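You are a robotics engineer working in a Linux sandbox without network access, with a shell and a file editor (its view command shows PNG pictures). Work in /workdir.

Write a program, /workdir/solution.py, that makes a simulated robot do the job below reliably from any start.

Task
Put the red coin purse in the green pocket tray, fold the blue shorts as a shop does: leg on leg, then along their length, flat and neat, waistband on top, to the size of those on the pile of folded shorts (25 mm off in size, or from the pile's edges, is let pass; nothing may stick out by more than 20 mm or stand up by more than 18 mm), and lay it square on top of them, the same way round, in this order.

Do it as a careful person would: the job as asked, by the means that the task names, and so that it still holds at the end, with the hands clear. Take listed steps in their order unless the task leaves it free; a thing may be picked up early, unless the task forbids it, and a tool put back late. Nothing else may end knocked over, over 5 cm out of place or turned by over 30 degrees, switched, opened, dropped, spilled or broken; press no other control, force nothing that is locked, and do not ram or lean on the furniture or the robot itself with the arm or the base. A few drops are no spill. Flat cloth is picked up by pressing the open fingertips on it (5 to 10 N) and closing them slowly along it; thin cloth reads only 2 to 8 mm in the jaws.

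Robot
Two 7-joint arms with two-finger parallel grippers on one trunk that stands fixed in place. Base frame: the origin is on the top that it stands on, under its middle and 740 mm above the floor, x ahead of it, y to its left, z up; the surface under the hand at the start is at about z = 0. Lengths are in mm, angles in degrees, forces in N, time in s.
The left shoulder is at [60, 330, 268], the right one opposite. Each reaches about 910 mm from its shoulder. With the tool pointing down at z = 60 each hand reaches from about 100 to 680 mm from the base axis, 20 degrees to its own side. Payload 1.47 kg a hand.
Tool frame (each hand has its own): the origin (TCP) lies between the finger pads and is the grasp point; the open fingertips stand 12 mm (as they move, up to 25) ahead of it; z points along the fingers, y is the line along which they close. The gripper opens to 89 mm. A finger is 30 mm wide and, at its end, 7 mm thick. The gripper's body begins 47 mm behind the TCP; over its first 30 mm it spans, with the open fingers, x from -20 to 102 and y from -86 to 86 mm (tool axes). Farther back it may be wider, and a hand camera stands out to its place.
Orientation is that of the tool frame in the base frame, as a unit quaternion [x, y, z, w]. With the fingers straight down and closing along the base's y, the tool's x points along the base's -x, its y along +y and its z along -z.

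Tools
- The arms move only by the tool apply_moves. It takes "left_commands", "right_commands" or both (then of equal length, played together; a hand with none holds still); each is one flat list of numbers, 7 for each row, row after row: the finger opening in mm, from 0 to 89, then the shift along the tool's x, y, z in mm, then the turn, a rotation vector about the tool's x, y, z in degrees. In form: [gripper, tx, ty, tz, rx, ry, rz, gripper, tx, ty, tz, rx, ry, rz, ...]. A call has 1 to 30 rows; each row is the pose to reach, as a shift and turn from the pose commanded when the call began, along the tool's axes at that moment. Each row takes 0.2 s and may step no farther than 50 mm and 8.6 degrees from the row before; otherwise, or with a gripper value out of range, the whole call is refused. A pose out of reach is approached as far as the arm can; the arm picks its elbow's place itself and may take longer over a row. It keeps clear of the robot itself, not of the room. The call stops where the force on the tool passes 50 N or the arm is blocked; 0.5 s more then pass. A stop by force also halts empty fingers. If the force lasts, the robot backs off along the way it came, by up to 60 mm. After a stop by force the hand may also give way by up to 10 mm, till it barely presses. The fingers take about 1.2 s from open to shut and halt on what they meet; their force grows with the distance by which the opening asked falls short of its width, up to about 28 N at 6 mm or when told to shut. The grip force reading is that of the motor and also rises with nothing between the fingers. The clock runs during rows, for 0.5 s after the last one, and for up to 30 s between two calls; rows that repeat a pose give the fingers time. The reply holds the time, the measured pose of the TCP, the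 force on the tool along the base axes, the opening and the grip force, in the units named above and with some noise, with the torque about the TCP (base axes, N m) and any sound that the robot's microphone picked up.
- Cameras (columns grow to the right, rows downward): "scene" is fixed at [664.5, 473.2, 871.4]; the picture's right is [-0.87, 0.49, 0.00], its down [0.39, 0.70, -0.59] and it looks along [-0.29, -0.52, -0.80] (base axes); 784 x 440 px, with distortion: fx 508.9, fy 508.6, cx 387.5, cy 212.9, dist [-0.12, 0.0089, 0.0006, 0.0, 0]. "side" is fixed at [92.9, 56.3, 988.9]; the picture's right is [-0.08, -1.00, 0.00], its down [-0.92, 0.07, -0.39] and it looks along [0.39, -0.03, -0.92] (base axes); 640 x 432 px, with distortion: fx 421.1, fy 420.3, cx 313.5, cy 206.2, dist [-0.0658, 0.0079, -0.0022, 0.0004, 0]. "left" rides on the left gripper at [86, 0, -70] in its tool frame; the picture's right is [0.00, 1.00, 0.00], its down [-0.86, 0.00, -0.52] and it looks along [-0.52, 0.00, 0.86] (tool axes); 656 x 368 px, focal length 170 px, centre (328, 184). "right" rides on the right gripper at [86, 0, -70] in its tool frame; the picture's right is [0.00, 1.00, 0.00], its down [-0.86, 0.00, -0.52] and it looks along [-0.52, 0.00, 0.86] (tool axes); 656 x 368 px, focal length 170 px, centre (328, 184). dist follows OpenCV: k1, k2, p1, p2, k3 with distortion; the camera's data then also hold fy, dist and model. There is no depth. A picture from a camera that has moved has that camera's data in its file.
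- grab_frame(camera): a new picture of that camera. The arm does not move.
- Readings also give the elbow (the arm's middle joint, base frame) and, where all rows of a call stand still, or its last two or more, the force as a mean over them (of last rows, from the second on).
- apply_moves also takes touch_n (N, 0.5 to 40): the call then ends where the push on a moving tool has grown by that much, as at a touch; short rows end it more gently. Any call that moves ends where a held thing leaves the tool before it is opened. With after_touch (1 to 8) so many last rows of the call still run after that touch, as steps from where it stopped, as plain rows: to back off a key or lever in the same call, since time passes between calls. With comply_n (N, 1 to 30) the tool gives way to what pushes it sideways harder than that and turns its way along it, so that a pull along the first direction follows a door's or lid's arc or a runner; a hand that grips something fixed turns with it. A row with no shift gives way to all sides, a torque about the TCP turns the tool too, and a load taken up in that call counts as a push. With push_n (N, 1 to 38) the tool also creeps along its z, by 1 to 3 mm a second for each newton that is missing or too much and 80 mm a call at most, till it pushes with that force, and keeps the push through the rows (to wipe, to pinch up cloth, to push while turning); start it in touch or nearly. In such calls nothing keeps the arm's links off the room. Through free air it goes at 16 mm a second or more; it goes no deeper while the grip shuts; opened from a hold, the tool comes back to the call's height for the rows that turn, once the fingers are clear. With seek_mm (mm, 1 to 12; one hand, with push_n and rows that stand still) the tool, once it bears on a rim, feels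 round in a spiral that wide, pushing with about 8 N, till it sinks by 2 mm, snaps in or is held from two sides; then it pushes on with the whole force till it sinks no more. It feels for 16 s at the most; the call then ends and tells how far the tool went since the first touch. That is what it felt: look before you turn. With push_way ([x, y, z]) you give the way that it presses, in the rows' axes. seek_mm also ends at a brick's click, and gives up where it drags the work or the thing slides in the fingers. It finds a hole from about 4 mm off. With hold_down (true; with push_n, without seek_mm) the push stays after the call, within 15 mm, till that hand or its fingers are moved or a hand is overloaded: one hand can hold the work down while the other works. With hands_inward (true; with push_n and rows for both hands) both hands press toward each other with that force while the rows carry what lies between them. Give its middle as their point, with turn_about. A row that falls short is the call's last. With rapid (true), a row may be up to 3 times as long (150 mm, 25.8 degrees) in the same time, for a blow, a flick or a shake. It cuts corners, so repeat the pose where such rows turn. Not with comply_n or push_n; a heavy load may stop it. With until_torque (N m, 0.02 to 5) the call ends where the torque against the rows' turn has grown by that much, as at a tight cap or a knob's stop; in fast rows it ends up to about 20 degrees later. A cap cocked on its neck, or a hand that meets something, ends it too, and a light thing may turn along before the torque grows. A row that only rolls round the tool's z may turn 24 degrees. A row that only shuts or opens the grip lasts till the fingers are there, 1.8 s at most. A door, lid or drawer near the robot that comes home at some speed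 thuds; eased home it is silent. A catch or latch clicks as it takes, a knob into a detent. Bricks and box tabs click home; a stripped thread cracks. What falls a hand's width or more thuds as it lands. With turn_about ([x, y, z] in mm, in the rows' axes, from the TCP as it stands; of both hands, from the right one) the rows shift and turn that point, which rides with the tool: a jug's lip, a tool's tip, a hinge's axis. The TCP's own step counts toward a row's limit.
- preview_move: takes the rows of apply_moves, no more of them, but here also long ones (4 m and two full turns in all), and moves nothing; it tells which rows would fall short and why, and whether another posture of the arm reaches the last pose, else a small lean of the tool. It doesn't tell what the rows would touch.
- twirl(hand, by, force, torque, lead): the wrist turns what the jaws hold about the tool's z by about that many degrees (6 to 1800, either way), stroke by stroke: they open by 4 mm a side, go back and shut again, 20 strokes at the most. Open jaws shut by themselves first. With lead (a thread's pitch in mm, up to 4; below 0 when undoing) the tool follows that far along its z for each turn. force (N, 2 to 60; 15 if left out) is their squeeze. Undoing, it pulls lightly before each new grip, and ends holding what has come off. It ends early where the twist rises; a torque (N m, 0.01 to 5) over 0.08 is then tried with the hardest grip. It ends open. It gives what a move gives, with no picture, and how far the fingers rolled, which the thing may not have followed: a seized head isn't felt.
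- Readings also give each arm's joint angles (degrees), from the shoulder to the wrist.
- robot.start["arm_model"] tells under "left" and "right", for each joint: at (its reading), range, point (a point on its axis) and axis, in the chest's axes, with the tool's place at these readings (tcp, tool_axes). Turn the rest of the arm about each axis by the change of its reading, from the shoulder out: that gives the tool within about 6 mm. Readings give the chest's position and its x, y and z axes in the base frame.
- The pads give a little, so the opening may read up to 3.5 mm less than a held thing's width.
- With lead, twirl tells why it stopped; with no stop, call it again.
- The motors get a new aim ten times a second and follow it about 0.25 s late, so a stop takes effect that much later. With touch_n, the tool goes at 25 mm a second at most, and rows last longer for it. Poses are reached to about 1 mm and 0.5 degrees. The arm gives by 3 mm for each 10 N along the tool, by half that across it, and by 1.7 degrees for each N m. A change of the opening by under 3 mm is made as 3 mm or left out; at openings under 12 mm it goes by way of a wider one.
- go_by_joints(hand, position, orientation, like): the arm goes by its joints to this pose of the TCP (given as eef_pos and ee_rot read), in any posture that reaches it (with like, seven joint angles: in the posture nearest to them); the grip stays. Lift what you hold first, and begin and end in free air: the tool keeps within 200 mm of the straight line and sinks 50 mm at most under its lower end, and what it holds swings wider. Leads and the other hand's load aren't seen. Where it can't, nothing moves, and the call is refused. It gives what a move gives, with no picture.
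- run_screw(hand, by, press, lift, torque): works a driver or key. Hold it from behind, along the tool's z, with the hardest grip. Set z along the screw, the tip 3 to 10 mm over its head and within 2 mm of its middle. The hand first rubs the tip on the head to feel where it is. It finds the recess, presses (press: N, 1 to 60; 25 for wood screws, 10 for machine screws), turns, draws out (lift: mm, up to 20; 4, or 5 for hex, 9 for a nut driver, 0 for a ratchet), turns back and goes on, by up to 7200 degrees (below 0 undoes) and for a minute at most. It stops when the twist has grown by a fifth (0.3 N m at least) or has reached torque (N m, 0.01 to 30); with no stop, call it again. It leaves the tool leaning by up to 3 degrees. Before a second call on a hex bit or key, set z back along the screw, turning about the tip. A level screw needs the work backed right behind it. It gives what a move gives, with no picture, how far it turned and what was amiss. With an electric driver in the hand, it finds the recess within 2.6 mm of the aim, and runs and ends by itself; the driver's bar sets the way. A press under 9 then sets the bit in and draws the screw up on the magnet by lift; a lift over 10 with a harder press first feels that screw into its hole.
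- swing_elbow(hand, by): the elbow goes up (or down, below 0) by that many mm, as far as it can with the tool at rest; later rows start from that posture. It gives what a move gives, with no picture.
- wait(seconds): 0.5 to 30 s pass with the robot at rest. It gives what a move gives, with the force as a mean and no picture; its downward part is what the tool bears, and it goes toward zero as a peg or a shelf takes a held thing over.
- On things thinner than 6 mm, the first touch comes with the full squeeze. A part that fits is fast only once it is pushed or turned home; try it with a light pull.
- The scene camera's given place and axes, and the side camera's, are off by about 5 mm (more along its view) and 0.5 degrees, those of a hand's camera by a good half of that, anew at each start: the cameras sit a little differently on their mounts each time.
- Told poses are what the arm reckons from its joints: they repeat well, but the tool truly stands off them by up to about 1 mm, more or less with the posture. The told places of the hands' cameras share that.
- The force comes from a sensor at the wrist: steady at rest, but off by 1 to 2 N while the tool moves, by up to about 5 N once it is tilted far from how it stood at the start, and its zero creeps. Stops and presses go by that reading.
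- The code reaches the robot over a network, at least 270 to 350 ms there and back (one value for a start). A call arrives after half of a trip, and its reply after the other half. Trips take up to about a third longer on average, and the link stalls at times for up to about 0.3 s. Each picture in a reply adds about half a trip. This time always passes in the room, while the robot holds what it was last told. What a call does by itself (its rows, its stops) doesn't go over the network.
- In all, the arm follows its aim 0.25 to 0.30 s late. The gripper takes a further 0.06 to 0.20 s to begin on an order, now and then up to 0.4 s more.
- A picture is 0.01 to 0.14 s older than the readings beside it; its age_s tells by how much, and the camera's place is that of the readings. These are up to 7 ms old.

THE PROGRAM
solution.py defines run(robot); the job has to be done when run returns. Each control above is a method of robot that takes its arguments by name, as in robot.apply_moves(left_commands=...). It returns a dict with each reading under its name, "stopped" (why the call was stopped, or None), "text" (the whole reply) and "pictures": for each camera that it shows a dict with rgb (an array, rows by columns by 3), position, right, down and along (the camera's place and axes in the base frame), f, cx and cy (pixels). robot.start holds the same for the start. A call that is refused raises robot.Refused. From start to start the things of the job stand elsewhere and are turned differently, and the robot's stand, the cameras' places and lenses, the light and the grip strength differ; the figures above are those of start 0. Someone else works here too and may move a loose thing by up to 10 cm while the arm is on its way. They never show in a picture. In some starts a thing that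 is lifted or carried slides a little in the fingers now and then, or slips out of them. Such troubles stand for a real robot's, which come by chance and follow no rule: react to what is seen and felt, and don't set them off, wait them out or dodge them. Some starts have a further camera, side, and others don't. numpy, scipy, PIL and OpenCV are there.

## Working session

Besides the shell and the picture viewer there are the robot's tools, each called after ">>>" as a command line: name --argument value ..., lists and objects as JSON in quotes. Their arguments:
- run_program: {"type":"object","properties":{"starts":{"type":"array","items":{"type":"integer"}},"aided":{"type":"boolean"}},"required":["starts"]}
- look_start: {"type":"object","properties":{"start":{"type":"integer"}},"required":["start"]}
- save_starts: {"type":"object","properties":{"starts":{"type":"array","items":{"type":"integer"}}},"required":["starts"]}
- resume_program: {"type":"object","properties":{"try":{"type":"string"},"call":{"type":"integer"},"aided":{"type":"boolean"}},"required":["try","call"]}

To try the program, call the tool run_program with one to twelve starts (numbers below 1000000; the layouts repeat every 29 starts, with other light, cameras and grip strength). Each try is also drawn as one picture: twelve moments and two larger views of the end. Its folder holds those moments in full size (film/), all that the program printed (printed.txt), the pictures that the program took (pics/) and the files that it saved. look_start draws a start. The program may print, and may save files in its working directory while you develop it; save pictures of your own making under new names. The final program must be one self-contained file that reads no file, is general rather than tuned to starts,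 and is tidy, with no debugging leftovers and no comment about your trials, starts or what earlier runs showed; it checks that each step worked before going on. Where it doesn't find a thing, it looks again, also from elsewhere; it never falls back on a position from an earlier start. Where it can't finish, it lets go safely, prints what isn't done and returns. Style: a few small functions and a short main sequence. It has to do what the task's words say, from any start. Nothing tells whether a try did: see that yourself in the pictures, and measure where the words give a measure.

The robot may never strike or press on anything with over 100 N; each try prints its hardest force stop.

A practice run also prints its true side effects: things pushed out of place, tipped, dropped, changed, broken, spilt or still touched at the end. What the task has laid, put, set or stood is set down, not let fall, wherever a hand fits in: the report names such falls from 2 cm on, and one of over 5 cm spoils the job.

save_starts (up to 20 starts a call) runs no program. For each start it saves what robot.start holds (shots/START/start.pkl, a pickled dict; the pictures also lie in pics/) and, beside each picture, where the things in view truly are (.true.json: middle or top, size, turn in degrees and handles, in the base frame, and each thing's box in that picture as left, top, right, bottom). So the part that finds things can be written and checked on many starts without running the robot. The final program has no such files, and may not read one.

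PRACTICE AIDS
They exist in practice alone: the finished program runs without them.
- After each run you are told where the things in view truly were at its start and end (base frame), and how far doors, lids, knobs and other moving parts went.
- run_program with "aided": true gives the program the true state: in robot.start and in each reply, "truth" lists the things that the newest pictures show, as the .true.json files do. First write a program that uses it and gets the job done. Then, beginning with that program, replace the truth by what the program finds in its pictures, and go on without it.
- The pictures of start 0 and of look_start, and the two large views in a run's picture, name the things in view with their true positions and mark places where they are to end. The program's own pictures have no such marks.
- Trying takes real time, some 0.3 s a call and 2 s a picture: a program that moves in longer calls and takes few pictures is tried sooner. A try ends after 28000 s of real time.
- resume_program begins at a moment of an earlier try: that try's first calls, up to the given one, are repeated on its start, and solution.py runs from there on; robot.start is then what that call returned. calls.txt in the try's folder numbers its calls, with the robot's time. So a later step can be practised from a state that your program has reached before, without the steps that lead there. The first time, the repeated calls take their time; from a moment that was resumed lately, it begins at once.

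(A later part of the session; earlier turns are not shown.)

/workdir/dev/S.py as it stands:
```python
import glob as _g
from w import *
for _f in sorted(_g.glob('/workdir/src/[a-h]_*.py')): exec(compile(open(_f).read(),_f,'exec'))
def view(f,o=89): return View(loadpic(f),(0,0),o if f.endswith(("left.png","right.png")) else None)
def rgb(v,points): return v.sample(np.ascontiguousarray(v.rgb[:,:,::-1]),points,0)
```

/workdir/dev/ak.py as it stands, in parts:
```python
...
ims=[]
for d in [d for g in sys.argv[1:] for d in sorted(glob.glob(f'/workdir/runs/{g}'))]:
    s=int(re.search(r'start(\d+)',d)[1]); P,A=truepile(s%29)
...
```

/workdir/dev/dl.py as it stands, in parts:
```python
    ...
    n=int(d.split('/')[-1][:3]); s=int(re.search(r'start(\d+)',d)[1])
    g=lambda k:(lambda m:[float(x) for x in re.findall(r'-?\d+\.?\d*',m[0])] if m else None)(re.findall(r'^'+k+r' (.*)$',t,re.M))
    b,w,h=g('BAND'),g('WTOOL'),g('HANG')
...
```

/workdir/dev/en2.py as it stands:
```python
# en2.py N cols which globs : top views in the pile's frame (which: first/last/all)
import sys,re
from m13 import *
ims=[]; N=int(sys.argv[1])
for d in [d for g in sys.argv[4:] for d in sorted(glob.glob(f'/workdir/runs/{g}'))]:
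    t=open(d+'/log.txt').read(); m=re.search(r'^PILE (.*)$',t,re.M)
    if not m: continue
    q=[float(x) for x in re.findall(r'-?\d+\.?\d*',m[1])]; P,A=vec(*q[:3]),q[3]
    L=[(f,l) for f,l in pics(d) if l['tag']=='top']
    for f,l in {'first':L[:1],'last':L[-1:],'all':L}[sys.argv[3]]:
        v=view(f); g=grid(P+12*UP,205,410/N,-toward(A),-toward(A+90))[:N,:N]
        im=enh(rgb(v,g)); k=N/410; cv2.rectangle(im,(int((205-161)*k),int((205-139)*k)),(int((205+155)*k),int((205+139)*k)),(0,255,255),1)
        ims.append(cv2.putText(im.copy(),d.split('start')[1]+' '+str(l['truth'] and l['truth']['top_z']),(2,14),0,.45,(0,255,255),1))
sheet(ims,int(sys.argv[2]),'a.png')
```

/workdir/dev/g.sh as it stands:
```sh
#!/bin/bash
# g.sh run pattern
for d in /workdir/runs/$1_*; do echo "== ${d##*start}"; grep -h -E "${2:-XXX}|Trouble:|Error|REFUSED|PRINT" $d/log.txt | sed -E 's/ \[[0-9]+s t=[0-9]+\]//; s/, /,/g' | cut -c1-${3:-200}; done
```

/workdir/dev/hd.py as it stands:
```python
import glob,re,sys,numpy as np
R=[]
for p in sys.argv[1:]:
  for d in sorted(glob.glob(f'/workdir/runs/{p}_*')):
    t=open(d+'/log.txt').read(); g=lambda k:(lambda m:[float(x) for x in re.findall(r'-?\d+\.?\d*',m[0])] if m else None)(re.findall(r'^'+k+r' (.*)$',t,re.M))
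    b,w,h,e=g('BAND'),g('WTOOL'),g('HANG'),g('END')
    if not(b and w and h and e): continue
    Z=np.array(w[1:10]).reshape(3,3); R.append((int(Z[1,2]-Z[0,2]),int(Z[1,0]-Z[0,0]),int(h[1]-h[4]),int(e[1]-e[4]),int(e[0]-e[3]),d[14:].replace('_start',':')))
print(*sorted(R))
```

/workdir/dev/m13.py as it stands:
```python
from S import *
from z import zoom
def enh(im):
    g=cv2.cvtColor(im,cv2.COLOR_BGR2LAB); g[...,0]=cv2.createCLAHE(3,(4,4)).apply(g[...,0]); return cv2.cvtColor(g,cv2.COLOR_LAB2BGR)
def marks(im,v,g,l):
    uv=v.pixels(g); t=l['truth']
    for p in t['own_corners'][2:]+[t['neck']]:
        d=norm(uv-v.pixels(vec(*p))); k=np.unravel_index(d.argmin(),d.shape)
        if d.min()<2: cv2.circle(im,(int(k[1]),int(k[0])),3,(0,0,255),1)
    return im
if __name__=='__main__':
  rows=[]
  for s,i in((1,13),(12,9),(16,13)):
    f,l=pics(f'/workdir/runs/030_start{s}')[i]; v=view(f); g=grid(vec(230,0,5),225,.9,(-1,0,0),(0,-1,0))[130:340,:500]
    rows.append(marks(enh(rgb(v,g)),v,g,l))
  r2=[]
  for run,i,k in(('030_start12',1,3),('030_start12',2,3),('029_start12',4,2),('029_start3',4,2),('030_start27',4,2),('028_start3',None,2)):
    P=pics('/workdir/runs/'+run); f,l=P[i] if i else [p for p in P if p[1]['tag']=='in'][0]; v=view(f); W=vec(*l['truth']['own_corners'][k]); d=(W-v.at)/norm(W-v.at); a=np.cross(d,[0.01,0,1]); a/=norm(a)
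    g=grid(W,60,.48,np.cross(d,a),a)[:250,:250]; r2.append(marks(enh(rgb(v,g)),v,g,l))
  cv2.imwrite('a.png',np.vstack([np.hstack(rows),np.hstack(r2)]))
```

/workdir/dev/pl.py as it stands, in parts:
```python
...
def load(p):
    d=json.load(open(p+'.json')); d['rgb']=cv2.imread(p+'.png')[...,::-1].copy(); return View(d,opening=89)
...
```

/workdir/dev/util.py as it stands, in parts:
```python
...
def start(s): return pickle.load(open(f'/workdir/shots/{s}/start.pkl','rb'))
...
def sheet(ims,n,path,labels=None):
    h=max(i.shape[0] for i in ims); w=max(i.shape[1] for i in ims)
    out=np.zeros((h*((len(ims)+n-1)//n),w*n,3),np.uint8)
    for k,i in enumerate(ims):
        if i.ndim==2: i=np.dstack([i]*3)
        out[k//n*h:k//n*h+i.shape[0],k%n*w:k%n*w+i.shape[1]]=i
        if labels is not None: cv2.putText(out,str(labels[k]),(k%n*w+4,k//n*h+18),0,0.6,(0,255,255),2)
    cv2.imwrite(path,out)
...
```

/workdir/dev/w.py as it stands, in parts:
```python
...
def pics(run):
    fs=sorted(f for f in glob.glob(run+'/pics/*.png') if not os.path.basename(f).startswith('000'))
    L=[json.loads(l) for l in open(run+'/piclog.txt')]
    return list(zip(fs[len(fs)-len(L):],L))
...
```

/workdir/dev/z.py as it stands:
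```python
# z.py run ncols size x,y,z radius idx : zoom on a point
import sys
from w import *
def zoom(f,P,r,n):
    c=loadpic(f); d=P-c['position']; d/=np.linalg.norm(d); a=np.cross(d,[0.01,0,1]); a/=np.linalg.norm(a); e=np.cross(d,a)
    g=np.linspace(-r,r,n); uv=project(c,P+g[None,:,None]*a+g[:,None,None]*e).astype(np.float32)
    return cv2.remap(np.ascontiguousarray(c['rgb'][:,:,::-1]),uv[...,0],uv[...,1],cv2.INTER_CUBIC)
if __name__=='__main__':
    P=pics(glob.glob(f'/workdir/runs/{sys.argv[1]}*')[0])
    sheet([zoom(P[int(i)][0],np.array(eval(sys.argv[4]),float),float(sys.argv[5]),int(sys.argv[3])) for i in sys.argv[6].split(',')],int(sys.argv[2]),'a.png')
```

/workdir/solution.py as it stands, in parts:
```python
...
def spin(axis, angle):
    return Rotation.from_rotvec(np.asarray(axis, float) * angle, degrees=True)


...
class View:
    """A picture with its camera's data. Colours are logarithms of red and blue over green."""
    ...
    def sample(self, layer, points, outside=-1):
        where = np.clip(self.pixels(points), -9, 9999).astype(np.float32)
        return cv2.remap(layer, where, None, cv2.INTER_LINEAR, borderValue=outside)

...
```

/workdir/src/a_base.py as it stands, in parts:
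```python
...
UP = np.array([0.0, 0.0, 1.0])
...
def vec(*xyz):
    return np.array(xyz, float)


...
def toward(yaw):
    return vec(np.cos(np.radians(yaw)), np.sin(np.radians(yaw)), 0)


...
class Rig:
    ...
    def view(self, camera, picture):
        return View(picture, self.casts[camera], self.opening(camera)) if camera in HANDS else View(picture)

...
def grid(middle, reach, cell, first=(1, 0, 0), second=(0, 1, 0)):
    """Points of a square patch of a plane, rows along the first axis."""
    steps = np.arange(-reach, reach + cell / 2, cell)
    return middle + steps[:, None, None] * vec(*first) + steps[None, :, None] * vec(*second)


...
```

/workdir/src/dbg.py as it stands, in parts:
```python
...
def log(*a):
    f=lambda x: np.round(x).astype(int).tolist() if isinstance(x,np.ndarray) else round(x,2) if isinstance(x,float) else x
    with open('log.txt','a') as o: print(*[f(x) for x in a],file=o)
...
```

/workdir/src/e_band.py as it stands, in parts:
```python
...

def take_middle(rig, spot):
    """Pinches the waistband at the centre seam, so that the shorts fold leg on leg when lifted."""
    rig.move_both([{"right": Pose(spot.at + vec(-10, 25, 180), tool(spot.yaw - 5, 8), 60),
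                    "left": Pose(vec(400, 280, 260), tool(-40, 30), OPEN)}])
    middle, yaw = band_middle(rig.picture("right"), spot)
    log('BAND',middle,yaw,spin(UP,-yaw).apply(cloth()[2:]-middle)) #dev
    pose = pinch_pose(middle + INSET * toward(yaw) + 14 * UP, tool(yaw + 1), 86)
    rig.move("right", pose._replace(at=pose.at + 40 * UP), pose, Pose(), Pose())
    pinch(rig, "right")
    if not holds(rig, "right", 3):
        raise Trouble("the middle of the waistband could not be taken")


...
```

>>> run_program --starts '[232,237,217,221,226,261,216,228,219,220,240,230]' --aided true

```text
start 232: the program ran to its end; ended at 339 s after 123 calls; force stops 0; side effects: none; picture: runs/158_start232/film.png
truly, at the start (base frame, mm): red coin purse middle [443.0, -11.0, 10.0], turned 171.0 degrees; din dish top [364.0, 203.0, 4.0], turned 165.0 degrees; blue shorts middle [676.0, -215.0, 34.0], its own corners (two of the hem, then the upper outer ends) [[723.0, -214.0, 1.0], [683.0, -90.0, 1.0], [582.0, -116.0, 5.0], [592.0, -266.0, 2.0]], the middle of its top edge [638.0, -146.0, 1.0], 18% lying open; green pocket tray middle [364.0, 203.0, 11.0], turned 165.0 degrees; folded beige shorts middle [619.0, 225.0, 30.0], turned 91.0 degrees; folded grey shorts middle [638.0, 239.0, 14.0], turned 88.0 degrees; linen board middle [621.0, 229.0, 3.0], turned 90.0 degrees
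truly, at the end (base frame, mm): red coin purse middle [365.0, 206.0, 14.0], turned -104.0 degrees; din dish top [364.0, 203.0, 4.0], turned 165.0 degrees; blue shorts middle [627.0, 210.0, 48.0], its own corners (two of the hem, then the upper outer ends) [[537.0, 348.0, 36.0], [610.0, 383.0, 29.0], [488.0, 253.0, 50.0], [506.0, 258.0, 42.0]], the middle of its top edge [491.0, 76.0, 45.0], 33% lying open

start 237: the program ran to its end; ended at 345 s after 125 calls; force stops 0; side effects: none; picture: runs/158_start237/film.png
truly, at the start (base frame, mm): red coin purse middle [447.0, 10.0, 10.0], turned -150.0 degrees; din dish top [370.0, 157.0, 4.0], turned -170.0 degrees; blue shorts middle [639.0, -218.0, 34.0], its own corners (two of the hem, then the upper outer ends) [[682.0, -237.0, 1.0], [698.0, -108.0, 1.0], [595.0, -89.0, 5.0], [542.0, -229.0, 2.0]], the middle of its top edge [634.0, -140.0, 1.0], 18% lying open; green pocket tray middle [370.0, 157.0, 11.0], turned -170.0 degrees; folded beige shorts middle [619.0, 233.0, 30.0], turned 90.0 degrees; folded grey shorts middle [638.0, 247.0, 14.0], turned 88.0 degrees; linen board middle [621.0, 237.0, 3.0], turned 89.0 degrees
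truly, at the end (base frame, mm): red coin purse middle [377.0, 168.0, 14.0], turned -80.0 degrees; din dish top [377.0, 170.0, 4.0], turned -171.0 degrees; blue shorts middle [629.0, 204.0, 48.0], its own corners (two of the hem, then the upper outer ends) [[563.0, 363.0, 53.0], [621.0, 377.0, 42.0], [478.0, 254.0, 55.0], [485.0, 255.0, 42.0]], the middle of its top edge [476.0, 73.0, 43.0], 32% lying open

start 217: the program ran to its end; ended at 381 s after 137 calls; force stops 0; side effects: none; picture: runs/158_start217/film.png
truly, at the start (base frame, mm): red coin purse middle [485.0, -38.0, 10.0], turned -164.0 degrees; din dish top [382.0, 175.0, 4.0], turned 180.0 degrees; blue shorts middle [681.0, -211.0, 34.0], its own corners (two of the hem, then the upper outer ends) [[727.0, -218.0, 1.0], [709.0, -89.0, 1.0], [605.0, -97.0, 5.0], [589.0, -246.0, 2.0]], the middle of its top edge [655.0, -137.0, 1.0], 18% lying open; green pocket tray middle [382.0, 175.0, 11.0], turned 180.0 degrees; folded beige shorts middle [617.0, 209.0, 30.0], turned 91.0 degrees; folded grey shorts middle [635.0, 224.0, 14.0], turned 88.0 degrees; linen board middle [619.0, 213.0, 3.0], turned 90.0 degrees
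truly, at the end (base frame, mm): red coin purse middle [383.0, 176.0, 14.0], turned -90.0 degrees; din dish top [382.0, 175.0, 4.0], turned 180.0 degrees; blue shorts middle [625.0, 191.0, 48.0], its own corners (two of the hem, then the upper outer ends) [[560.0, 364.0, 43.0], [597.0, 325.0, 40.0], [491.0, 235.0, 56.0], [465.0, 234.0, 32.0]], the middle of its top edge [477.0, 54.0, 48.0], 33% lying open

start 221: the program ran to its end; ended at 347 s after 125 calls; force stops 0; side effects: none; picture: runs/158_start221/film.png
truly, at the start (base frame, mm): red coin purse middle [480.0, -40.0, 10.0], turned -150.0 degrees; din dish top [373.0, 196.0, 4.0], turned -162.0 degrees; blue shorts middle [671.0, -210.0, 34.0], its own corners (two of the hem, then the upper outer ends) [[715.0, -224.0, 1.0], [719.0, -94.0, 1.0], [615.0, -85.0, 5.0], [575.0, -230.0, 2.0]], the middle of its top edge [658.0, -132.0, 1.0], 18% lying open; green pocket tray middle [373.0, 196.0, 11.0], turned -162.0 degrees; folded beige shorts middle [625.0, 218.0, 30.0], turned 92.0 degrees; folded grey shorts middle [643.0, 232.0, 14.0], turned 90.0 degrees; linen board middle [627.0, 222.0, 3.0], turned 91.0 degrees
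truly, at the end (base frame, mm): red coin purse middle [377.0, 203.0, 14.0], turned -72.0 degrees; din dish top [373.0, 196.0, 4.0], turned -162.0 degrees; blue shorts middle [617.0, 196.0, 48.0], its own corners (two of the hem, then the upper outer ends) [[543.0, 309.0, 40.0], [603.0, 322.0, 40.0], [482.0, 263.0, 43.0], [469.0, 245.0, 11.0]], the middle of its top edge [468.0, 90.0, 45.0], 31% lying open

start 226: the program ran to its end; ended at 367 s after 136 calls; force stops 0; side effects: none; picture: runs/158_start226/film.png
truly, at the start (base frame, mm): red coin purse middle [453.0, 14.0, 10.0], turned -175.0 degrees; din dish top [383.0, 177.0, 4.0], turned 174.0 degrees; blue shorts middle [691.0, -207.0, 34.0], its own corners (two of the hem, then the upper outer ends) [[737.0, -211.0, 1.0], [711.0, -84.0, 1.0], [608.0, -99.0, 5.0], [602.0, -249.0, 2.0]], the middle of its top edge [660.0, -135.0, 1.0], 18% lying open; green pocket tray middle [383.0, 177.0, 11.0], turned 174.0 degrees; folded beige shorts middle [617.0, 227.0, 30.0], turned 92.0 degrees; folded grey shorts middle [635.0, 241.0, 14.0], turned 90.0 degrees; linen board middle [620.0, 231.0, 3.0], turned 91.0 degrees
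truly, at the end (base frame, mm): red coin purse middle [387.0, 182.0, 14.0], turned -96.0 degrees; din dish top [383.0, 177.0, 4.0], turned 174.0 degrees; blue shorts middle [631.0, 188.0, 50.0], its own corners (two of the hem, then the upper outer ends) [[514.0, 276.0, 44.0], [600.0, 394.0, 46.0], [477.0, 244.0, 47.0], [518.0, 242.0, 44.0]], the middle of its top edge [488.0, 65.0, 42.0], 33% lying open
Not done: fold the shorts and lay them on the pile (the shorts' edges are off those of the pile).

start 261: the program ran to its end; ended at 338 s after 125 calls; force stops 0; side effects: none; picture: runs/158_start261/film.png
truly, at the start (base frame, mm): red coin purse middle [443.0, -11.0, 10.0], turned 171.0 degrees; din dish top [364.0, 203.0, 4.0], turned 165.0 degrees; blue shorts middle [676.0, -215.0, 34.0], its own corners (two of the hem, then the upper outer ends) [[723.0, -214.0, 1.0], [683.0, -90.0, 1.0], [582.0, -116.0, 5.0], [592.0, -266.0, 2.0]], the middle of its top edge [638.0, -146.0, 1.0], 18% lying open; green pocket tray middle [364.0, 203.0, 11.0], turned 165.0 degrees; folded beige shorts middle [619.0, 225.0, 30.0], turned 91.0 degrees; folded grey shorts middle [638.0, 239.0, 14.0], turned 88.0 degrees; linen board middle [621.0, 229.0, 3.0], turned 90.0 degrees
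truly, at the end (base frame, mm): red coin purse middle [363.0, 200.0, 14.0], turned -104.0 degrees; din dish top [364.0, 203.0, 4.0], turned 165.0 degrees; blue shorts middle [626.0, 194.0, 48.0], its own corners (two of the hem, then the upper outer ends) [[562.0, 361.0, 47.0], [607.0, 325.0, 43.0], [494.0, 246.0, 53.0], [472.0, 249.0, 37.0]], the middle of its top edge [472.0, 67.0, 45.0], 32% lying open

start 216: the program ran to its end; ended at 346 s after 122 calls; force stops 0; side effects: none; picture: runs/158_start216/film.png
truly, at the start (base frame, mm): red coin purse middle [415.0, -291.0, 10.0], turned 158.0 degrees; din dish top [471.0, -53.0, 4.0], turned 143.0 degrees; blue shorts middle [437.0, -523.0, 34.0], its own corners (two of the hem, then the upper outer ends) [[461.0, -562.0, 1.0], [547.0, -464.0, 1.0], [472.0, -391.0, 6.0], [349.0, -478.0, 2.0]], the middle of its top edge [476.0, -455.0, 1.0], 18% lying open; green pocket tray middle [471.0, -53.0, 11.0], turned 143.0 degrees; folded beige shorts middle [655.0, -219.0, 30.0], turned 46.0 degrees
truly, at the end (base frame, mm): red coin purse middle [472.0, -55.0, 14.0], turned -127.0 degrees; din dish top [471.0, -53.0, 4.0], turned 143.0 degrees; blue shorts middle [635.0, -230.0, 50.0], its own corners (two of the hem, then the upper outer ends) [[695.0, -59.0, 35.0], [742.0, -120.0, 39.0], [572.0, -108.0, 51.0], [575.0, -101.0, 36.0]], the middle of its top edge [442.0, -224.0, 49.0], 31% lying open

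start 228: the program ran to its end; ended at 351 s after 123 calls; force stops 0; side effects: none; picture: runs/158_start228/film.png
truly, at the start (base frame, mm): red coin purse middle [386.0, -302.0, 10.0], turned 113.0 degrees; din dish top [471.0, -113.0, 4.0], turned 142.0 degrees; blue shorts middle [425.0, -581.0, 34.0], its own corners (two of the hem, then the upper outer ends) [[456.0, -615.0, 1.0], [523.0, -504.0, 1.0], [437.0, -445.0, 5.0], [331.0, -551.0, 2.0]], the middle of its top edge [451.0, -507.0, 1.0], 18% lying open; green pocket tray middle [471.0, -113.0, 11.0], turned 142.0 degrees; folded beige shorts middle [698.0, -250.0, 30.0], turned 47.0 degrees
truly, at the end (base frame, mm): red coin purse middle [474.0, -115.0, 14.0], turned 52.0 degrees; din dish top [471.0, -113.0, 4.0], turned 142.0 degrees; blue shorts middle [702.0, -264.0, 47.0], its own corners (two of the hem, then the upper outer ends) [[740.0, -102.0, 40.0], [798.0, -113.0, 21.0], [608.0, -135.0, 52.0], [610.0, -138.0, 39.0]], the middle of its top edge [498.0, -280.0, 47.0], 33% lying open

start 219: the program ran to its end; ended at 283 s after 116 calls; force stops 0; side effects: none; picture: runs/158_start219/film.png
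truly, at the start (base frame, mm): red coin purse middle [479.0, 297.0, 10.0], turned -145.0 degrees; din dish top [238.0, 429.0, 4.0], turned -135.0 degrees; blue shorts middle [772.0, 303.0, 34.0], its own corners (two of the hem, then the upper outer ends) [[809.0, 332.0, 1.0], [702.0, 406.0, 1.0], [638.0, 324.0, 5.0], [737.0, 212.0, 2.0]], the middle of its top edge [701.0, 334.0, 1.0], 18% lying open; folded beige shorts middle [422.0, 592.0, 30.0], turned 139.0 degrees; folded grey shorts middle [425.0, 613.0, 14.0], turned 136.0 degrees; green pocket tray middle [238.0, 429.0, 11.0], turned -135.0 degrees; linen board middle [420.0, 596.0, 3.0], turned 137.0 degrees
truly, at the end (base frame, mm): red coin purse middle [238.0, 431.0, 14.0], turned 135.0 degrees; din dish top [238.0, 429.0, 4.0], turned -135.0 degrees; blue shorts middle [397.0, 151.0, 13.0], its own corners (two of the hem, then the upper outer ends) [[293.0, 222.0, 2.0], [242.0, 198.0, 1.0], [258.0, 68.0, 6.0], [264.0, 74.0, 16.0]], the middle of its top edge [404.0, -48.0, 13.0], 32% lying open; folded beige shorts middle [422.0, 592.0, 30.0], turned 139.0 degrees
Not done: fold the shorts and lay them on the pile (the right arm found no way).

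start 220: the program ran to its end; ended at 357 s after 125 calls; force stops 0; side effects: none; picture: runs/158_start220/film.png
truly, at the start (base frame, mm): red coin purse middle [237.0, -163.0, 10.0], turned 149.0 degrees; din dish top [370.0, 65.0, 4.0], turned 125.0 degrees; blue shorts middle [262.0, -485.0, 34.0], its own corners (two of the hem, then the upper outer ends) [[292.0, -520.0, 1.0], [362.0, -411.0, 1.0], [278.0, -350.0, 5.0], [169.0, -453.0, 2.0]], the middle of its top edge [291.0, -412.0, 1.0], 18% lying open; folded beige shorts middle [519.0, -139.0, 30.0], turned 48.0 degrees; green pocket tray middle [370.0, 65.0, 11.0], turned 125.0 degrees; folded grey shorts middle [541.0, -143.0, 14.0], turned 45.0 degrees; linen board middle [524.0, -138.0, 3.0], turned 46.0 degrees
truly, at the end (base frame, mm): red coin purse middle [374.0, 65.0, 14.0], turned -146.0 degrees; din dish top [370.0, 65.0, 4.0], turned 125.0 degrees; blue shorts middle [513.0, -162.0, 48.0], its own corners (two of the hem, then the upper outer ends) [[567.0, -8.0, 45.0], [612.0, -18.0, 39.0], [430.0, -20.0, 51.0], [428.0, -23.0, 33.0]], the middle of its top edge [311.0, -157.0, 48.0], 33% lying open

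start 240: the program ran to its end; ended at 348 s after 122 calls; force stops 0; side effects: none; picture: runs/158_start240/film.png
truly, at the start (base frame, mm): red coin purse middle [338.0, -187.0, 10.0], turned 138.0 degrees; din dish top [415.0, -25.0, 4.0], turned 104.0 degrees; blue shorts middle [322.0, -496.0, 34.0], its own corners (two of the hem, then the upper outer ends) [[337.0, -541.0, 1.0], [442.0, -464.0, 1.0], [386.0, -377.0, 5.0], [247.0, -432.0, 2.0]], the middle of its top edge [375.0, -439.0, 1.0], 18% lying open; green pocket tray middle [415.0, -25.0, 11.0], turned 104.0 degrees; folded beige shorts middle [635.0, -178.0, 30.0], turned 45.0 degrees; folded grey shorts middle [659.0, -182.0, 14.0], turned 42.0 degrees; linen board middle [640.0, -177.0, 3.0], turned 44.0 degrees
truly, at the end (base frame, mm): red coin purse middle [414.0, -26.0, 14.0], turned -166.0 degrees; din dish top [415.0, -25.0, 4.0], turned 104.0 degrees; blue shorts middle [627.0, -200.0, 47.0], its own corners (two of the hem, then the upper outer ends) [[684.0, -24.0, 44.0], [702.0, -79.0, 41.0], [554.0, -67.0, 52.0], [550.0, -59.0, 36.0]], the middle of its top edge [429.0, -196.0, 45.0], 33% lying open

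start 230: the program ran to its end; ended at 226 s after 96 calls; force stops 0; side effects: none; picture: runs/158_start230/film.png
truly, at the start (base frame, mm): red coin purse middle [279.0, -361.0, 10.0], turned 72.0 degrees; din dish top [468.0, -261.0, 4.0], turned 103.0 degrees; blue shorts middle [97.0, -579.0, 34.0], its own corners (two of the hem, then the upper outer ends) [[80.0, -623.0, 1.0], [210.0, -631.0, 1.0], [223.0, -528.0, 5.0], [80.0, -483.0, 2.0]], the middle of its top edge [174.0, -569.0, 1.0], 18% lying open; green pocket tray middle [468.0, -261.0, 11.0], turned 103.0 degrees; folded beige shorts middle [502.0, -516.0, 30.0], turned -1.0 degrees; folded grey shorts middle [515.0, -536.0, 14.0], turned -3.0 degrees; linen board middle [506.0, -519.0, 3.0], turned -2.0 degrees
truly, at the end (base frame, mm): red coin purse middle [466.0, -257.0, 14.0], turned 13.0 degrees; din dish top [468.0, -261.0, 4.0], turned 103.0 degrees; blue shorts middle [462.0, -9.0, 28.0], its own corners (two of the hem, then the upper outer ends) [[394.0, -3.0, 1.0], [569.0, -64.0, 1.0], [517.0, 65.0, 1.0], [360.0, -12.0, 73.0]], the middle of its top edge [369.0, 102.0, 5.0], 20% lying open; folded beige shorts middle [502.0, -516.0, 30.0], turned -1.0 degrees
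Not done: fold the shorts and lay them on the pile (a hand could not reach its place).
```

```bash
cd /workdir/dev; ./g.sh 158 "^(CRASH|SEEN|ASK|LOW|TENT|BAND)" 130 | tr '\n' ' ' | sed 's/==/\n==/g'; echo; python3 hd.py 158; python3 en2.py 300 5 last '158_*'; for s in 219 230; do echo; tail -19 ../runs/158_start$s/log.txt | head -16| cut -c1-250; done
```

```text
== 216 BAND [220,40,0] -2.73 [[-6,191,5],[-6,-191,18],[-2,-2,2]] TENT [[-42,-51,174],[-46,15,183],[-37,-5,-4]] 5.6 ASK -25.68 SEEN [-150,-176] [130,161] LOW 22.14 SEEN [-149,-173] [130,161] 
== 217 BAND [275,-105,0] -17.18 [[2,182,11],[-15,-185,14],[-3,3,2]] TENT [[-25,-37,169],[-63,34,177],[-35,-5,-5]] 7.5 ASK 4.0 SEEN [-149,-158] [139,166] LOW 19.22 SEEN [-148,-155] [141,166] 
== 219 BAND [213,26,0] -1.23 [[6,-193,9],[-16,183,12],[-1,-2,6]] TENT [[-65,-9,175],[-43,-53,169],[-37,-3,-12]] 6.1 ASK 0.81 #111 park REFUSED it found no way there; nothing moved right [385,-387,430] [-26,-55,8,139,14,62,-11] #112 park REFUSED it found no way there; nothing moved right [385,-387,430] [-36,-44,14,125,15,79,-14] PRINT Not done: fold the shorts and lay them on the pile (the right arm found no way). 
== 220 BAND [216,0,0] 5.89 [[-9,192,5],[-8,-166,21],[-4,1,2]] TENT [[-61,-50,172],[-57,-1,159],[-40,-2,-7]] 6.0 ASK 0.34 SEEN [-155,-159] [137,175] LOW 14.52 SEEN [-151,-158] [137,174] 
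== 221 BAND [265,-142,0] -12.56 [[3,195,14],[-3,-174,25],[-4,11,2]] TENT [[-48,-40,172],[-25,22,172],[-31,-6,2]] 5.9 ASK -1.8 SEEN [-149,-149] [132,145] LOW 12.82 SEEN [-149,-148] [135,148] 
== 226 BAND [304,-104,0] -8.98 [[1,187,14],[-15,-177,8],[-6,2,2]] TENT [[-54,15,177],[-10,39,171],[-38,-4,-8]] 6.1 ASK -18.01 SEEN [-139,-195] [142,172] LOW 14.02 SEEN [-137,-186] [142,178] PRINT Not done: fold the shorts and lay them on the pile (the shorts' edges are off those of the pile). 
== 228 BAND [233,36,0] -9.77 [[-4,195,5],[-11,-186,16],[-6,1,2]] TENT [[-43,-40,180],[-52,24,177],[-41,-4,-6]] 5.2 ASK -20.0 SEEN [-147,-156] [137,170] LOW 10.98 SEEN [-144,-157] [137,171] 
== 230 PRINT Not done: fold the shorts and lay them on the pile (a hand could not reach its place). 
== 232 BAND [270,-128,0] -11.41 [[9,197,10],[-9,-183,16],[-4,6,2]] TENT [[-62,-9,179],[-18,56,173],[-38,-5,-3]] 7.1 ASK -40.0 SEEN [-128,-162] [140,168] LOW 11.52 SEEN [-128,-156] [141,168] 
== 237 BAND [274,-105,0] -22.83 [[-8,193,11],[-12,-183,19],[-5,4,2]] TENT [[-62,-34,174],[-37,14,181],[-38,-4,-7]] 5.9 ASK -18.0 SEEN [-145,-170] [144,155] LOW 18.42 SEEN [-142,-166] [144,156] 
== 240 BAND [221,49,0] 0.16 [[-8,189,9],[-7,-190,16],[-3,-5,2]] TENT [[-50,-62,169],[-44,15,184],[-37,-3,-5]] 5.6 ASK 4.0 SEEN [-144,-165] [135,150] LOW 11.04 SEEN [-143,-159] [137,151] 
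== 261 BAND [284,-138,0] -16.21 [[-3,194,15],[-18,-184,16],[-8,3,2]] TENT [[-25,-63,172],[-65,18,183],[-41,0,-4]] 5.2 ASK 3.87 SEEN [-149,-184] [138,145] LOW 12.12 SEEN [-148,-177] [140,147] 
(-28, -5, 28, 38, -42, '158:217') (-27, -13, 9, 19, -58, '158:261') (-6, -4, -3, 18, -46, '158:240') (-6, -3, -6, 8, -75, '158:216') (1, 0, -29, -16, -59, '158:221') (3, 1, -37, -35, -52, '158:228') (5, -1, -32, -37, -41, '158:220') (7, -4, -34, -20, -56, '158:237') (12, 0, -44, -32, -72, '158:232') (36, 10, -115, -113, -90, '158:226')

#103 [1059s t=253] raise_elbows R(549 132 262) o=6.1 F(-0 0 -1) q(5 52 38 62 34 78 -11) 
      ! ['right hand out of reach, approached as far as the arm can: row 1']
#104   pic23 right r3 [[294,222,2],[241,199,1],[395,224,262],[402,230,266],[530,99,266]] 268.0
TURN [[-10, 104, 2], [-62, 128, 1], [59, 30, 262], [68, 28, 266], [56, -154, 266]] box [-80, -156] [148, 136] top 268.0
#105 [1096s t=258] fold_lengthwise L(288 76 26) o=7.2 F(3 -1 1) q(-64 -32 137 134 -23 57 50) R(424 -7 33) o=6.1 F(-2 2 -0) q(-5 34 34 119 32 46 -37) 
#106 [1120s t=261] draw_out R(463 -59 134) o=22.0 F(-0 0 0) q(2 14 26 118 18 54 -21) 
#107 [1139s t=264] release R(364 110 67) o=14.1 F(-0 -1 -0) q(21 26 30 118 13 36 0) 
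#108 [1159s t=266] release R(365 110 42) o=14.1 F(0 1 3) q(22 30 29 118 12 32 -0) stopped in row 9 (right hand): the force on the tool changed by as much as was asked; the commanded 
#109 [1183s t=269] draw_out L(248 24 127) o=22.4 F(0 0 0) q(-58 -25 137 121 -24 81 48) 
#110 [1193s t=271] release L(236 6 200) o=22.4 F(0 0 0) q(-55 -19 136 114 -26 94 46) R(373 99 149) o=14.1 F(0 0 -1) q(17 17 32 115 16 48 0) 
      ! ['left hand out of reach, approached as far as the arm can: row 3 (row 3: the arm would meet the other arm; short by 38.0 mm and 0.0 degrees)']
#111 park REFUSED it found no way there; nothing moved right [385, -387, 430] [-26, -55, 8, 139, 14, 62, -11]
#112 park REFUSED it found no way there; nothing moved right [385, -387, 430] [-36, -44, 14, 125, 15, 79, -14]
PRINT Not done: fold the shorts and lay them on the pile (the right arm found no way).
#113 [1197s t=274] let_go L(236 6 280) o=88.7 F(0 -0 0) q(-51 -13 132 108 -30 104 42) R(374 98 229) o=88.7 F(-0 0 -1) q(16 10 32 109 18 60 2) 
#114 [1199s t=277] park* L(283 66 364) o=88.7 F(0 0 -0) q(-14 -39 79 118 -29 94 30) stopped (left hand): the arm was blocked (arm near the other arm); the commanded pose is now the mea

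#83   pic24 left find_tip [[423,-22,259],[564,-59,37],[567,4,350],[500,-68,721],[515,-15,533]] 721.0
#84 [587s t=182] find_tip L(493 122 364) o=88.8 F(-0 0 0) q(23 -16 -21 142 98 68 -129) 
#85   pic25 left find_tip [[445,5,260],[575,-87,37],[591,-11,352],[500,-68,721],[532,-17,535]] 721.0
#86 [596s t=184] find_tip L(567 114 363) o=88.8 F(-0 0 -0) q(21 7 -25 119 94 86 -126) 
#87   pic26 left find_tip [[429,-16,259],[569,-54,38],[574,2,351],[500,-68,721],[519,-15,534]] 721.0
#88 [605s t=186] find_tip L(634 82 364) o=88.8 F(0 0 0) q(17 28 -22 92 95 98 -119) 
#89   pic27 left find_tip [[437,-2,260],[569,-70,37],[584,-8,351],[500,-68,721],[528,-17,534]] 721.0
#90 [615s t=188] find_tip L(688 31 362) o=88.8 F(0 0 -0) q(13 53 -19 54 100 105 -105) 
#91   pic28 left find_tip [[429,-14,260],[564,-55,37],[576,-2,351],[500,-68,721],[521,-16,534]] 721.0
EST -55.0 -129.85 133.02 [-13, 3, -1]
#92 [625s t=191] take_free_corner L(641 58 361) o=78.8 F(-0 0 -0) q(6 67 -20 20 92 119 -96) 
      ! ['left hand out of reach, approached as far as the arm can: row 5 (row 5: the arm is stretched; short by 13.0 mm and 7.0 degrees)']
PRINT Not done: fold the shorts and lay them on the pile (a hand could not reach its place).
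#93 [752s t=215] let_go R(409 -7 177) o=1.5 F(-1 -0 -0) q(-32 -57 91 145 12 17 175) 
      ! ["right hand out of reach, approached as far as the arm can: row 29 (row 29: the arm would meet the robot's body; short by 10.0 mm and 0.0 degrees)"]
#94 [768s t=217] let_go L(639 60 372) o=88.8 F(0 0 0) q(5 67 -19 19 92 120 -95) R(409 -6 218) o=88.8 F(-1 1 -0) q(-28 -59 85 144 18 22 166) 
```

View /workdir/dev/a.png

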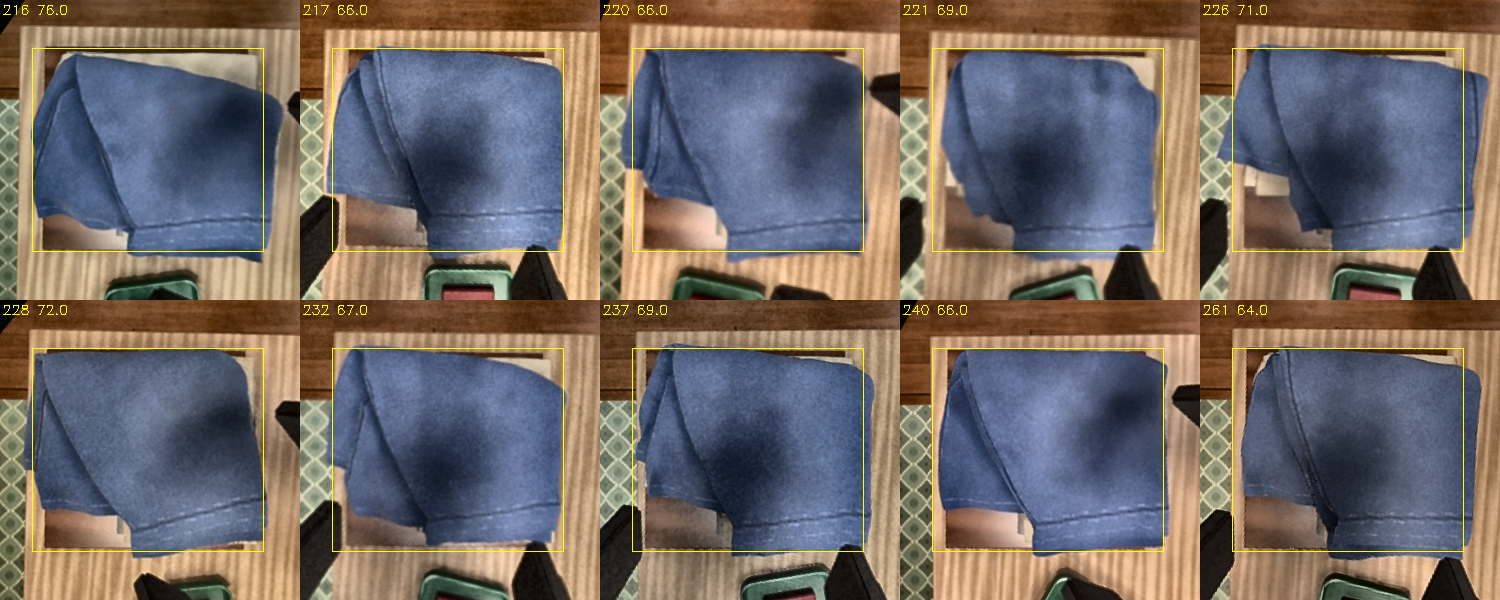

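```bash
cd /workdir/runs; for d in 1{45,50,56,58}_*; do n=$(grep -c ^EST $d/log.txt); if [ $n -gt 1 ] || grep -q "PICK.*-1" $d/log.txt; then echo "$d $(grep -E '^(PICK|EST|GRIP)' $d/log.txt | sed 's/CW2.*//; s/, /,/g' | tr '\n' ' ')"; fi; done; grep -E "^#(8[0-9]|9[0-9]|10[0-9]) " 150_start143/log.txt | grep -v pic | cut -c1-190 | head -12; grep '!' 150_start143/log.txt | cut -c1-200 | tail -4
```

```text
145_start154 PICK right 1.0 EST 0.0 -98.25 164.85 [-3,-1,-3] EST 43.23 -74.02 209.46 [-10,12,-1] GRIP [-25,3,0] 4.0  
150_start132 PICK left 1.0 EST 60.0 90.81 126.91 [3,10,0] EST 70.0 95.86 126.55 [-2,5,5] GRIP [-15,-1,-9] 3.1  
150_start143 PICK right 1.0 EST 0.0 -38.48 139.12 [-8,10,-1] EST 60.0 -20.63 92.57 [-4,-59,-2] EST 120.0 -20.29 71.94 [51,-102,-11] EST -55.0 -66.85 157.69 [-5,9,3] GRIP [-21,0,4] 3.2  
150_start176 PICK right -1.0 EST 60.0 -109.31 148.11 [-1,8,-1] EST 70.0 -106.92 149.81 [-2,7,0] EST 70.0 -105.43 148.8 [-3,10,0] GRIP [-24,1,0] 3.2  
150_start191 PICK right -1.0 EST 60.0 -83.02 189.41 [-15,10,5] GRIP [-23,0,-6] 3.5  
156_start132 PICK left 1.0 EST 60.0 93.91 127.64 [1,15,-1] EST 70.0 97.77 123.02 [-2,9,3] EST 70.0 98.05 117.6 [-2,2,3] EST 5.0 82.76 106.7 [28,83,-3] EST 60.0 87.99 120.79 [-5,8,0] GRIP [-17,-1,4] 3.1  
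156_start143 PICK right -1.0 
156_start200 PICK right -1.0 EST 60.0 -64.76 194.45 [-17,12,2] GRIP [-27,4,-12] 3.2  
158_start217 PICK right 1.0 EST 0.0 -30.21 146.06 [-1,46,2] EST -45.23 -78.68 144.54 [-6,15,4] GRIP [-13,-1,2] 3.9  
158_start219 PICK left 1.0 EST 60.0 91.88 128.28 [7,3,-2] EST 70.0 96.88 128.78 [3,5,4] GRIP [-12,0,0] 3.6  
158_start220 PICK right -1.0 EST 60.0 -82.97 189.47 [-17,9,5] GRIP [-24,1,-13] 3.3  
158_start230 PICK right 1.0 EST 0.0 -30.12 122.16 [-11,14,-1] EST 60.0 -29.03 76.42 [8,-79,-1] EST 120.0 -20.39 71.97 [50,-106,-11] EST -55.0 -129.85 133.02 [-13,3,-1] 
#80 [513s t=169] turn_hanging R(479 -85 726) o=1.6 F(-3 2 -2) q(-79 -39 54 52 34 88 122) 
#81 [538s t=175] present_tip 
#82 [544s t=176] find_tip L(422 105 363) o=88.8 F(-2 -0 -0) q(24 -39 -9 159 114 46 -131) 
#84 [554s t=178] find_tip L(491 123 363) o=88.8 F(-1 -0 -0) q(23 -17 -22 142 97 68 -129) 
#86 [564s t=180] find_tip L(566 114 364) o=88.8 F(-1 -0 0) q(22 7 -26 119 94 87 -126) 
#88 [572s t=182] find_tip L(633 83 363) o=88.8 F(-1 -0 1) q(18 28 -23 92 95 98 -119) 
#90 [584s t=184] find_tip L(687 31 365) o=88.8 F(-1 -0 0) q(12 52 -18 55 98 104 -106) 
#92 [604s t=189] take_free_corner L(423 89 370) o=75.9 F(-1 -0 -0) q(24 -36 -5 148 74 42 -96) 
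#93 [614s t=191] take_free_corner L(458 11 371) o=76.4 F(-2 -0 -0) q(29 -22 2 137 82 33 -98) 
#94 [627s t=194] take_free_corner L(457 10 371) o=3.2 F(-2 -1 -1) q(29 -22 2 137 83 33 -98) 
#95 [652s t=198] lay_band L(582 59 540) o=3.2 F(-1 -0 -1) q(18 8 -8 74 47 79 -69) R(484 -244 541) o=1.6 F(-1 2 1) q(-52 -38 26 112 62 82 113) 
#96 [697s t=204] lay_band L(290 165 35) o=3.2 F(1 -0 0) q(27 -10 10 167 5 23 -96) R(186 -156 34) o=1.9 F(0 -0 1) q(36 -28 29 179 29 29 124) 
      ! ['the left wrist leant on something, up to 54 N', 'hardest press of base, trunk or arm so far: 53 N']
      ! ['the left wrist leant on something, up to 17 N', 'hardest press of base, trunk or arm so far: 53 N']
      ! ['hardest press of base, trunk or arm so far: 53 N']
      ! ['hardest press of base, trunk or arm so far: 53 N']
```

```bash
cd /workdir/dev; cat > bv.py <<'E'
import sys,re
from m13 import *
ims=[];R=[]
for d in [d for g in sys.argv[1:] for d in sorted(glob.glob(f'/workdir/runs/{g}'))]:
    t=open(d+'/log.txt').read()
    g=lambda k:(lambda m:[float(x) for x in re.findall(r'-?\d+\.?\d*',m[0])] if m else None)(re.findall(r'^'+k+r' (.*)$',t,re.M))
    b,w,h=g('BAND'),g('WTOOL'),g('HANG')
    if not(b and w and h): continue
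    Z=np.array(w[1:10]).reshape(3,3); D=Z[1,2]-Z[0,2]
    f=[f for f,l in pics(d) if l['tag']=='take_middle'][0]; v=view(f); m,y=vec(*b[:3]),b[3]
    a=rgb(v,grid(m+130*toward(y)+8*UP,250,2,-toward(y),-toward(y+90)))[60:200,:250].astype(float).mean(2)
    a=np.clip((a/np.median(a[40:100,90:160])-.6)*400,0,255)[...,None].repeat(3,2).astype(np.uint8)
    o=re.findall(r'\] pinch R\(.*?\) o=([\d.]+)',t)[-1]
    R.append((h[1]-h[4],cv2.putText(a.copy(),d[14:].replace('_start',':')+' %d/%d %s'%(D,h[1]-h[4],o),(2,14),0,.45,(0,255,255),1)))
sheet([r[1] for r in sorted(R,key=lambda r:r[0])],6,'a.png')
E
python3 bv.py '158_*' '150_*' '145_*' '138_*' '136_*' '132_*'
```

```text
(no output)
```

View /workdir/dev/a.png

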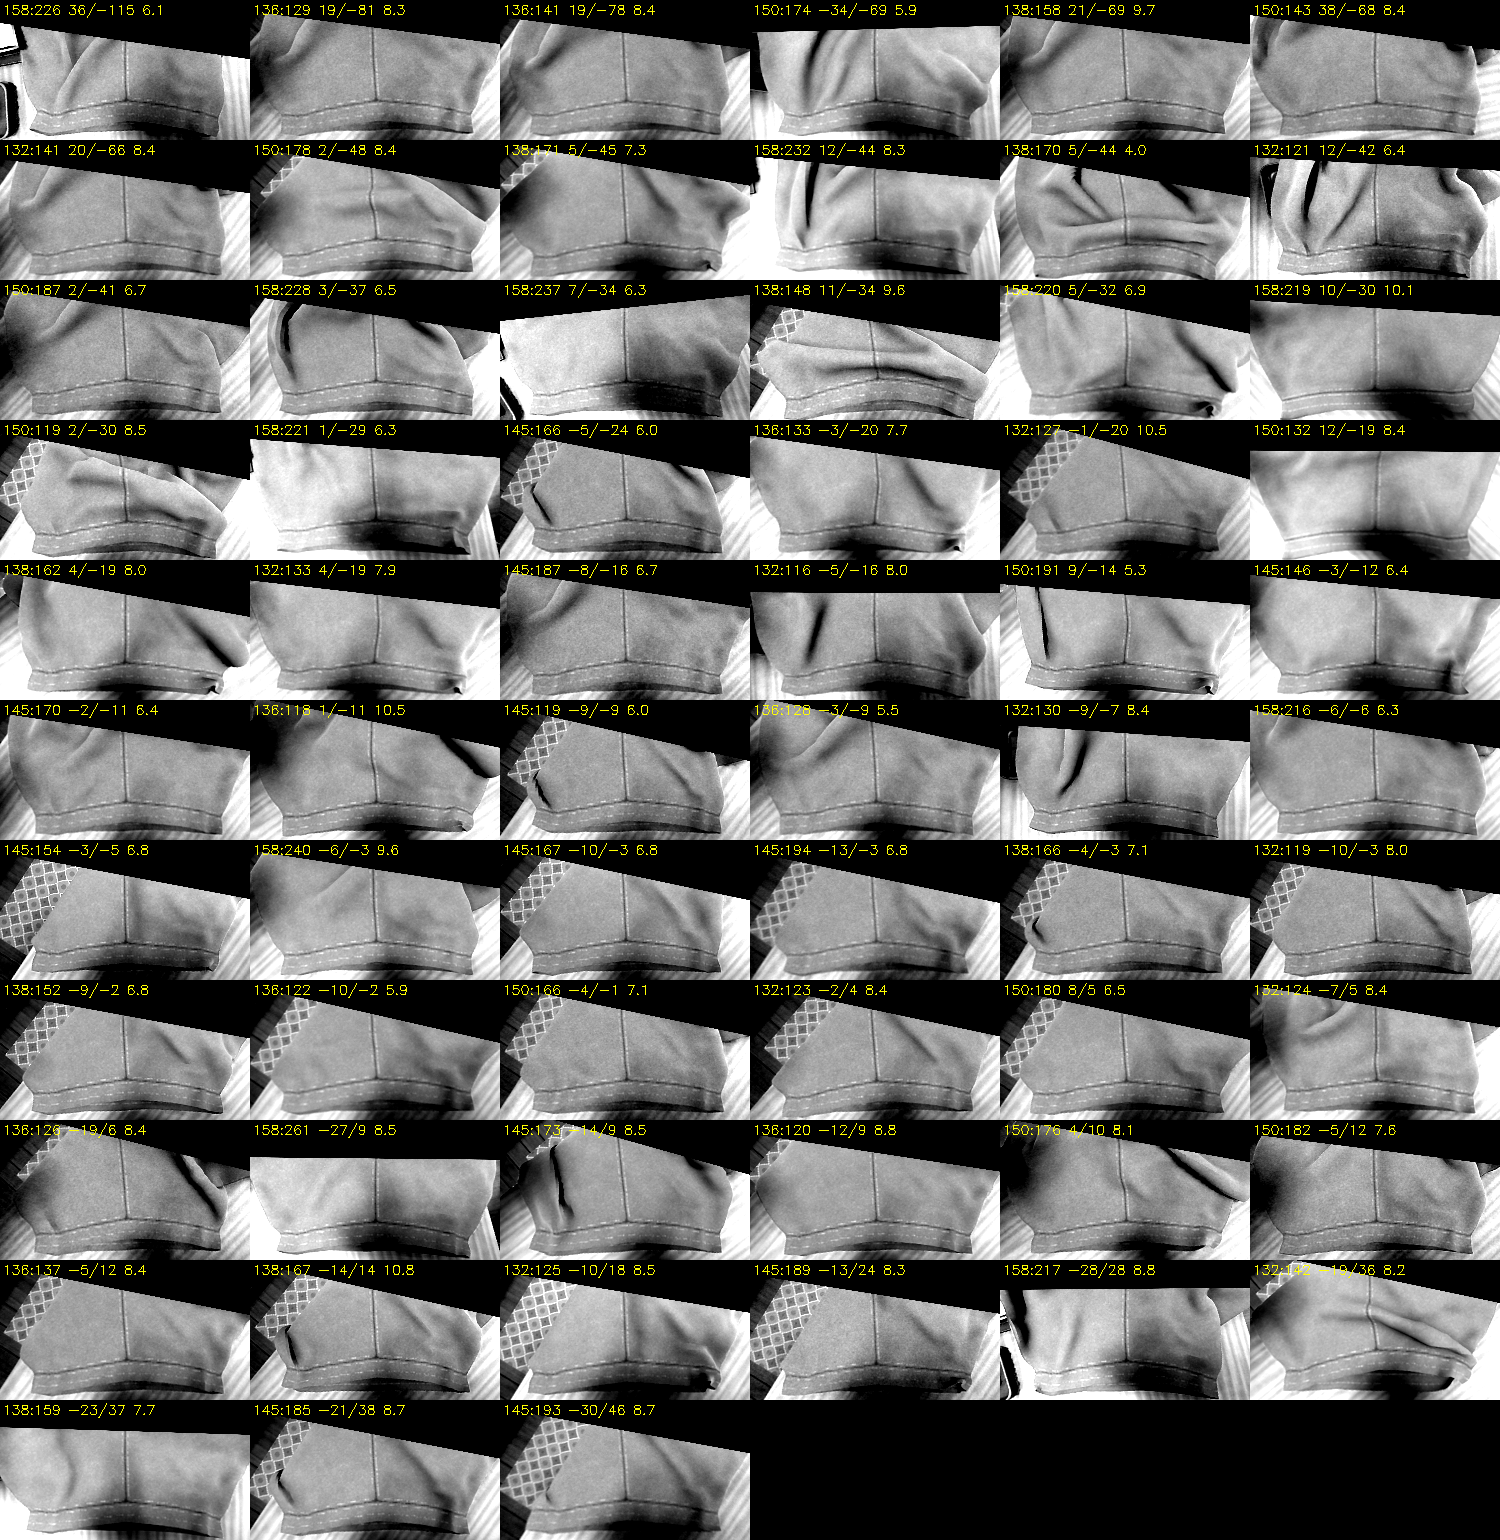

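```bash
cd /workdir/dev; cat > tb.py <<'E'
import sys,pickle
exec(open('/workdir/solution.py').read().split('# ================= development')[0])
ims=[]
for s in (0,5,14,18,23):
    st=pickle.load(open(f'/workdir/shots/{s}/start.pkl','rb')); P=st['pictures']; v=View(P.get('side',P['scene']))
    g=grid(vec(400,-100,0),600,2.4,(-1,0,0),(0,-1,0)); im=v.sample(v.rgb,g,0).copy()
    px=lambda p:(int((500-p[1])/2.4),int((1000-p[0])/2.4))
    at,yaw=vec(320,-195,0),-16; L=lambda x,y:px(at+spin(UP,yaw).apply([x,y,0]))
    cv2.polylines(im,[np.array([L(*p) for p in((-25,190),(100,240),(350,200),(350,-200),(100,-240),(-25,-190))])],True,(0,0,255),1)
    cv2.line(im,L(140,170),L(110,250),(255,0,0),2); cv2.circle(im,L(110,250),11,(255,0,0),1)
    ims.append(im[50:450])
ims.append(ims[0]*0); cv2.imwrite('a.png',np.vstack([np.hstack(ims[:3]),np.hstack(ims[3:])])[...,::-1])
E
python3 tb.py
```

```text
(no output)
```

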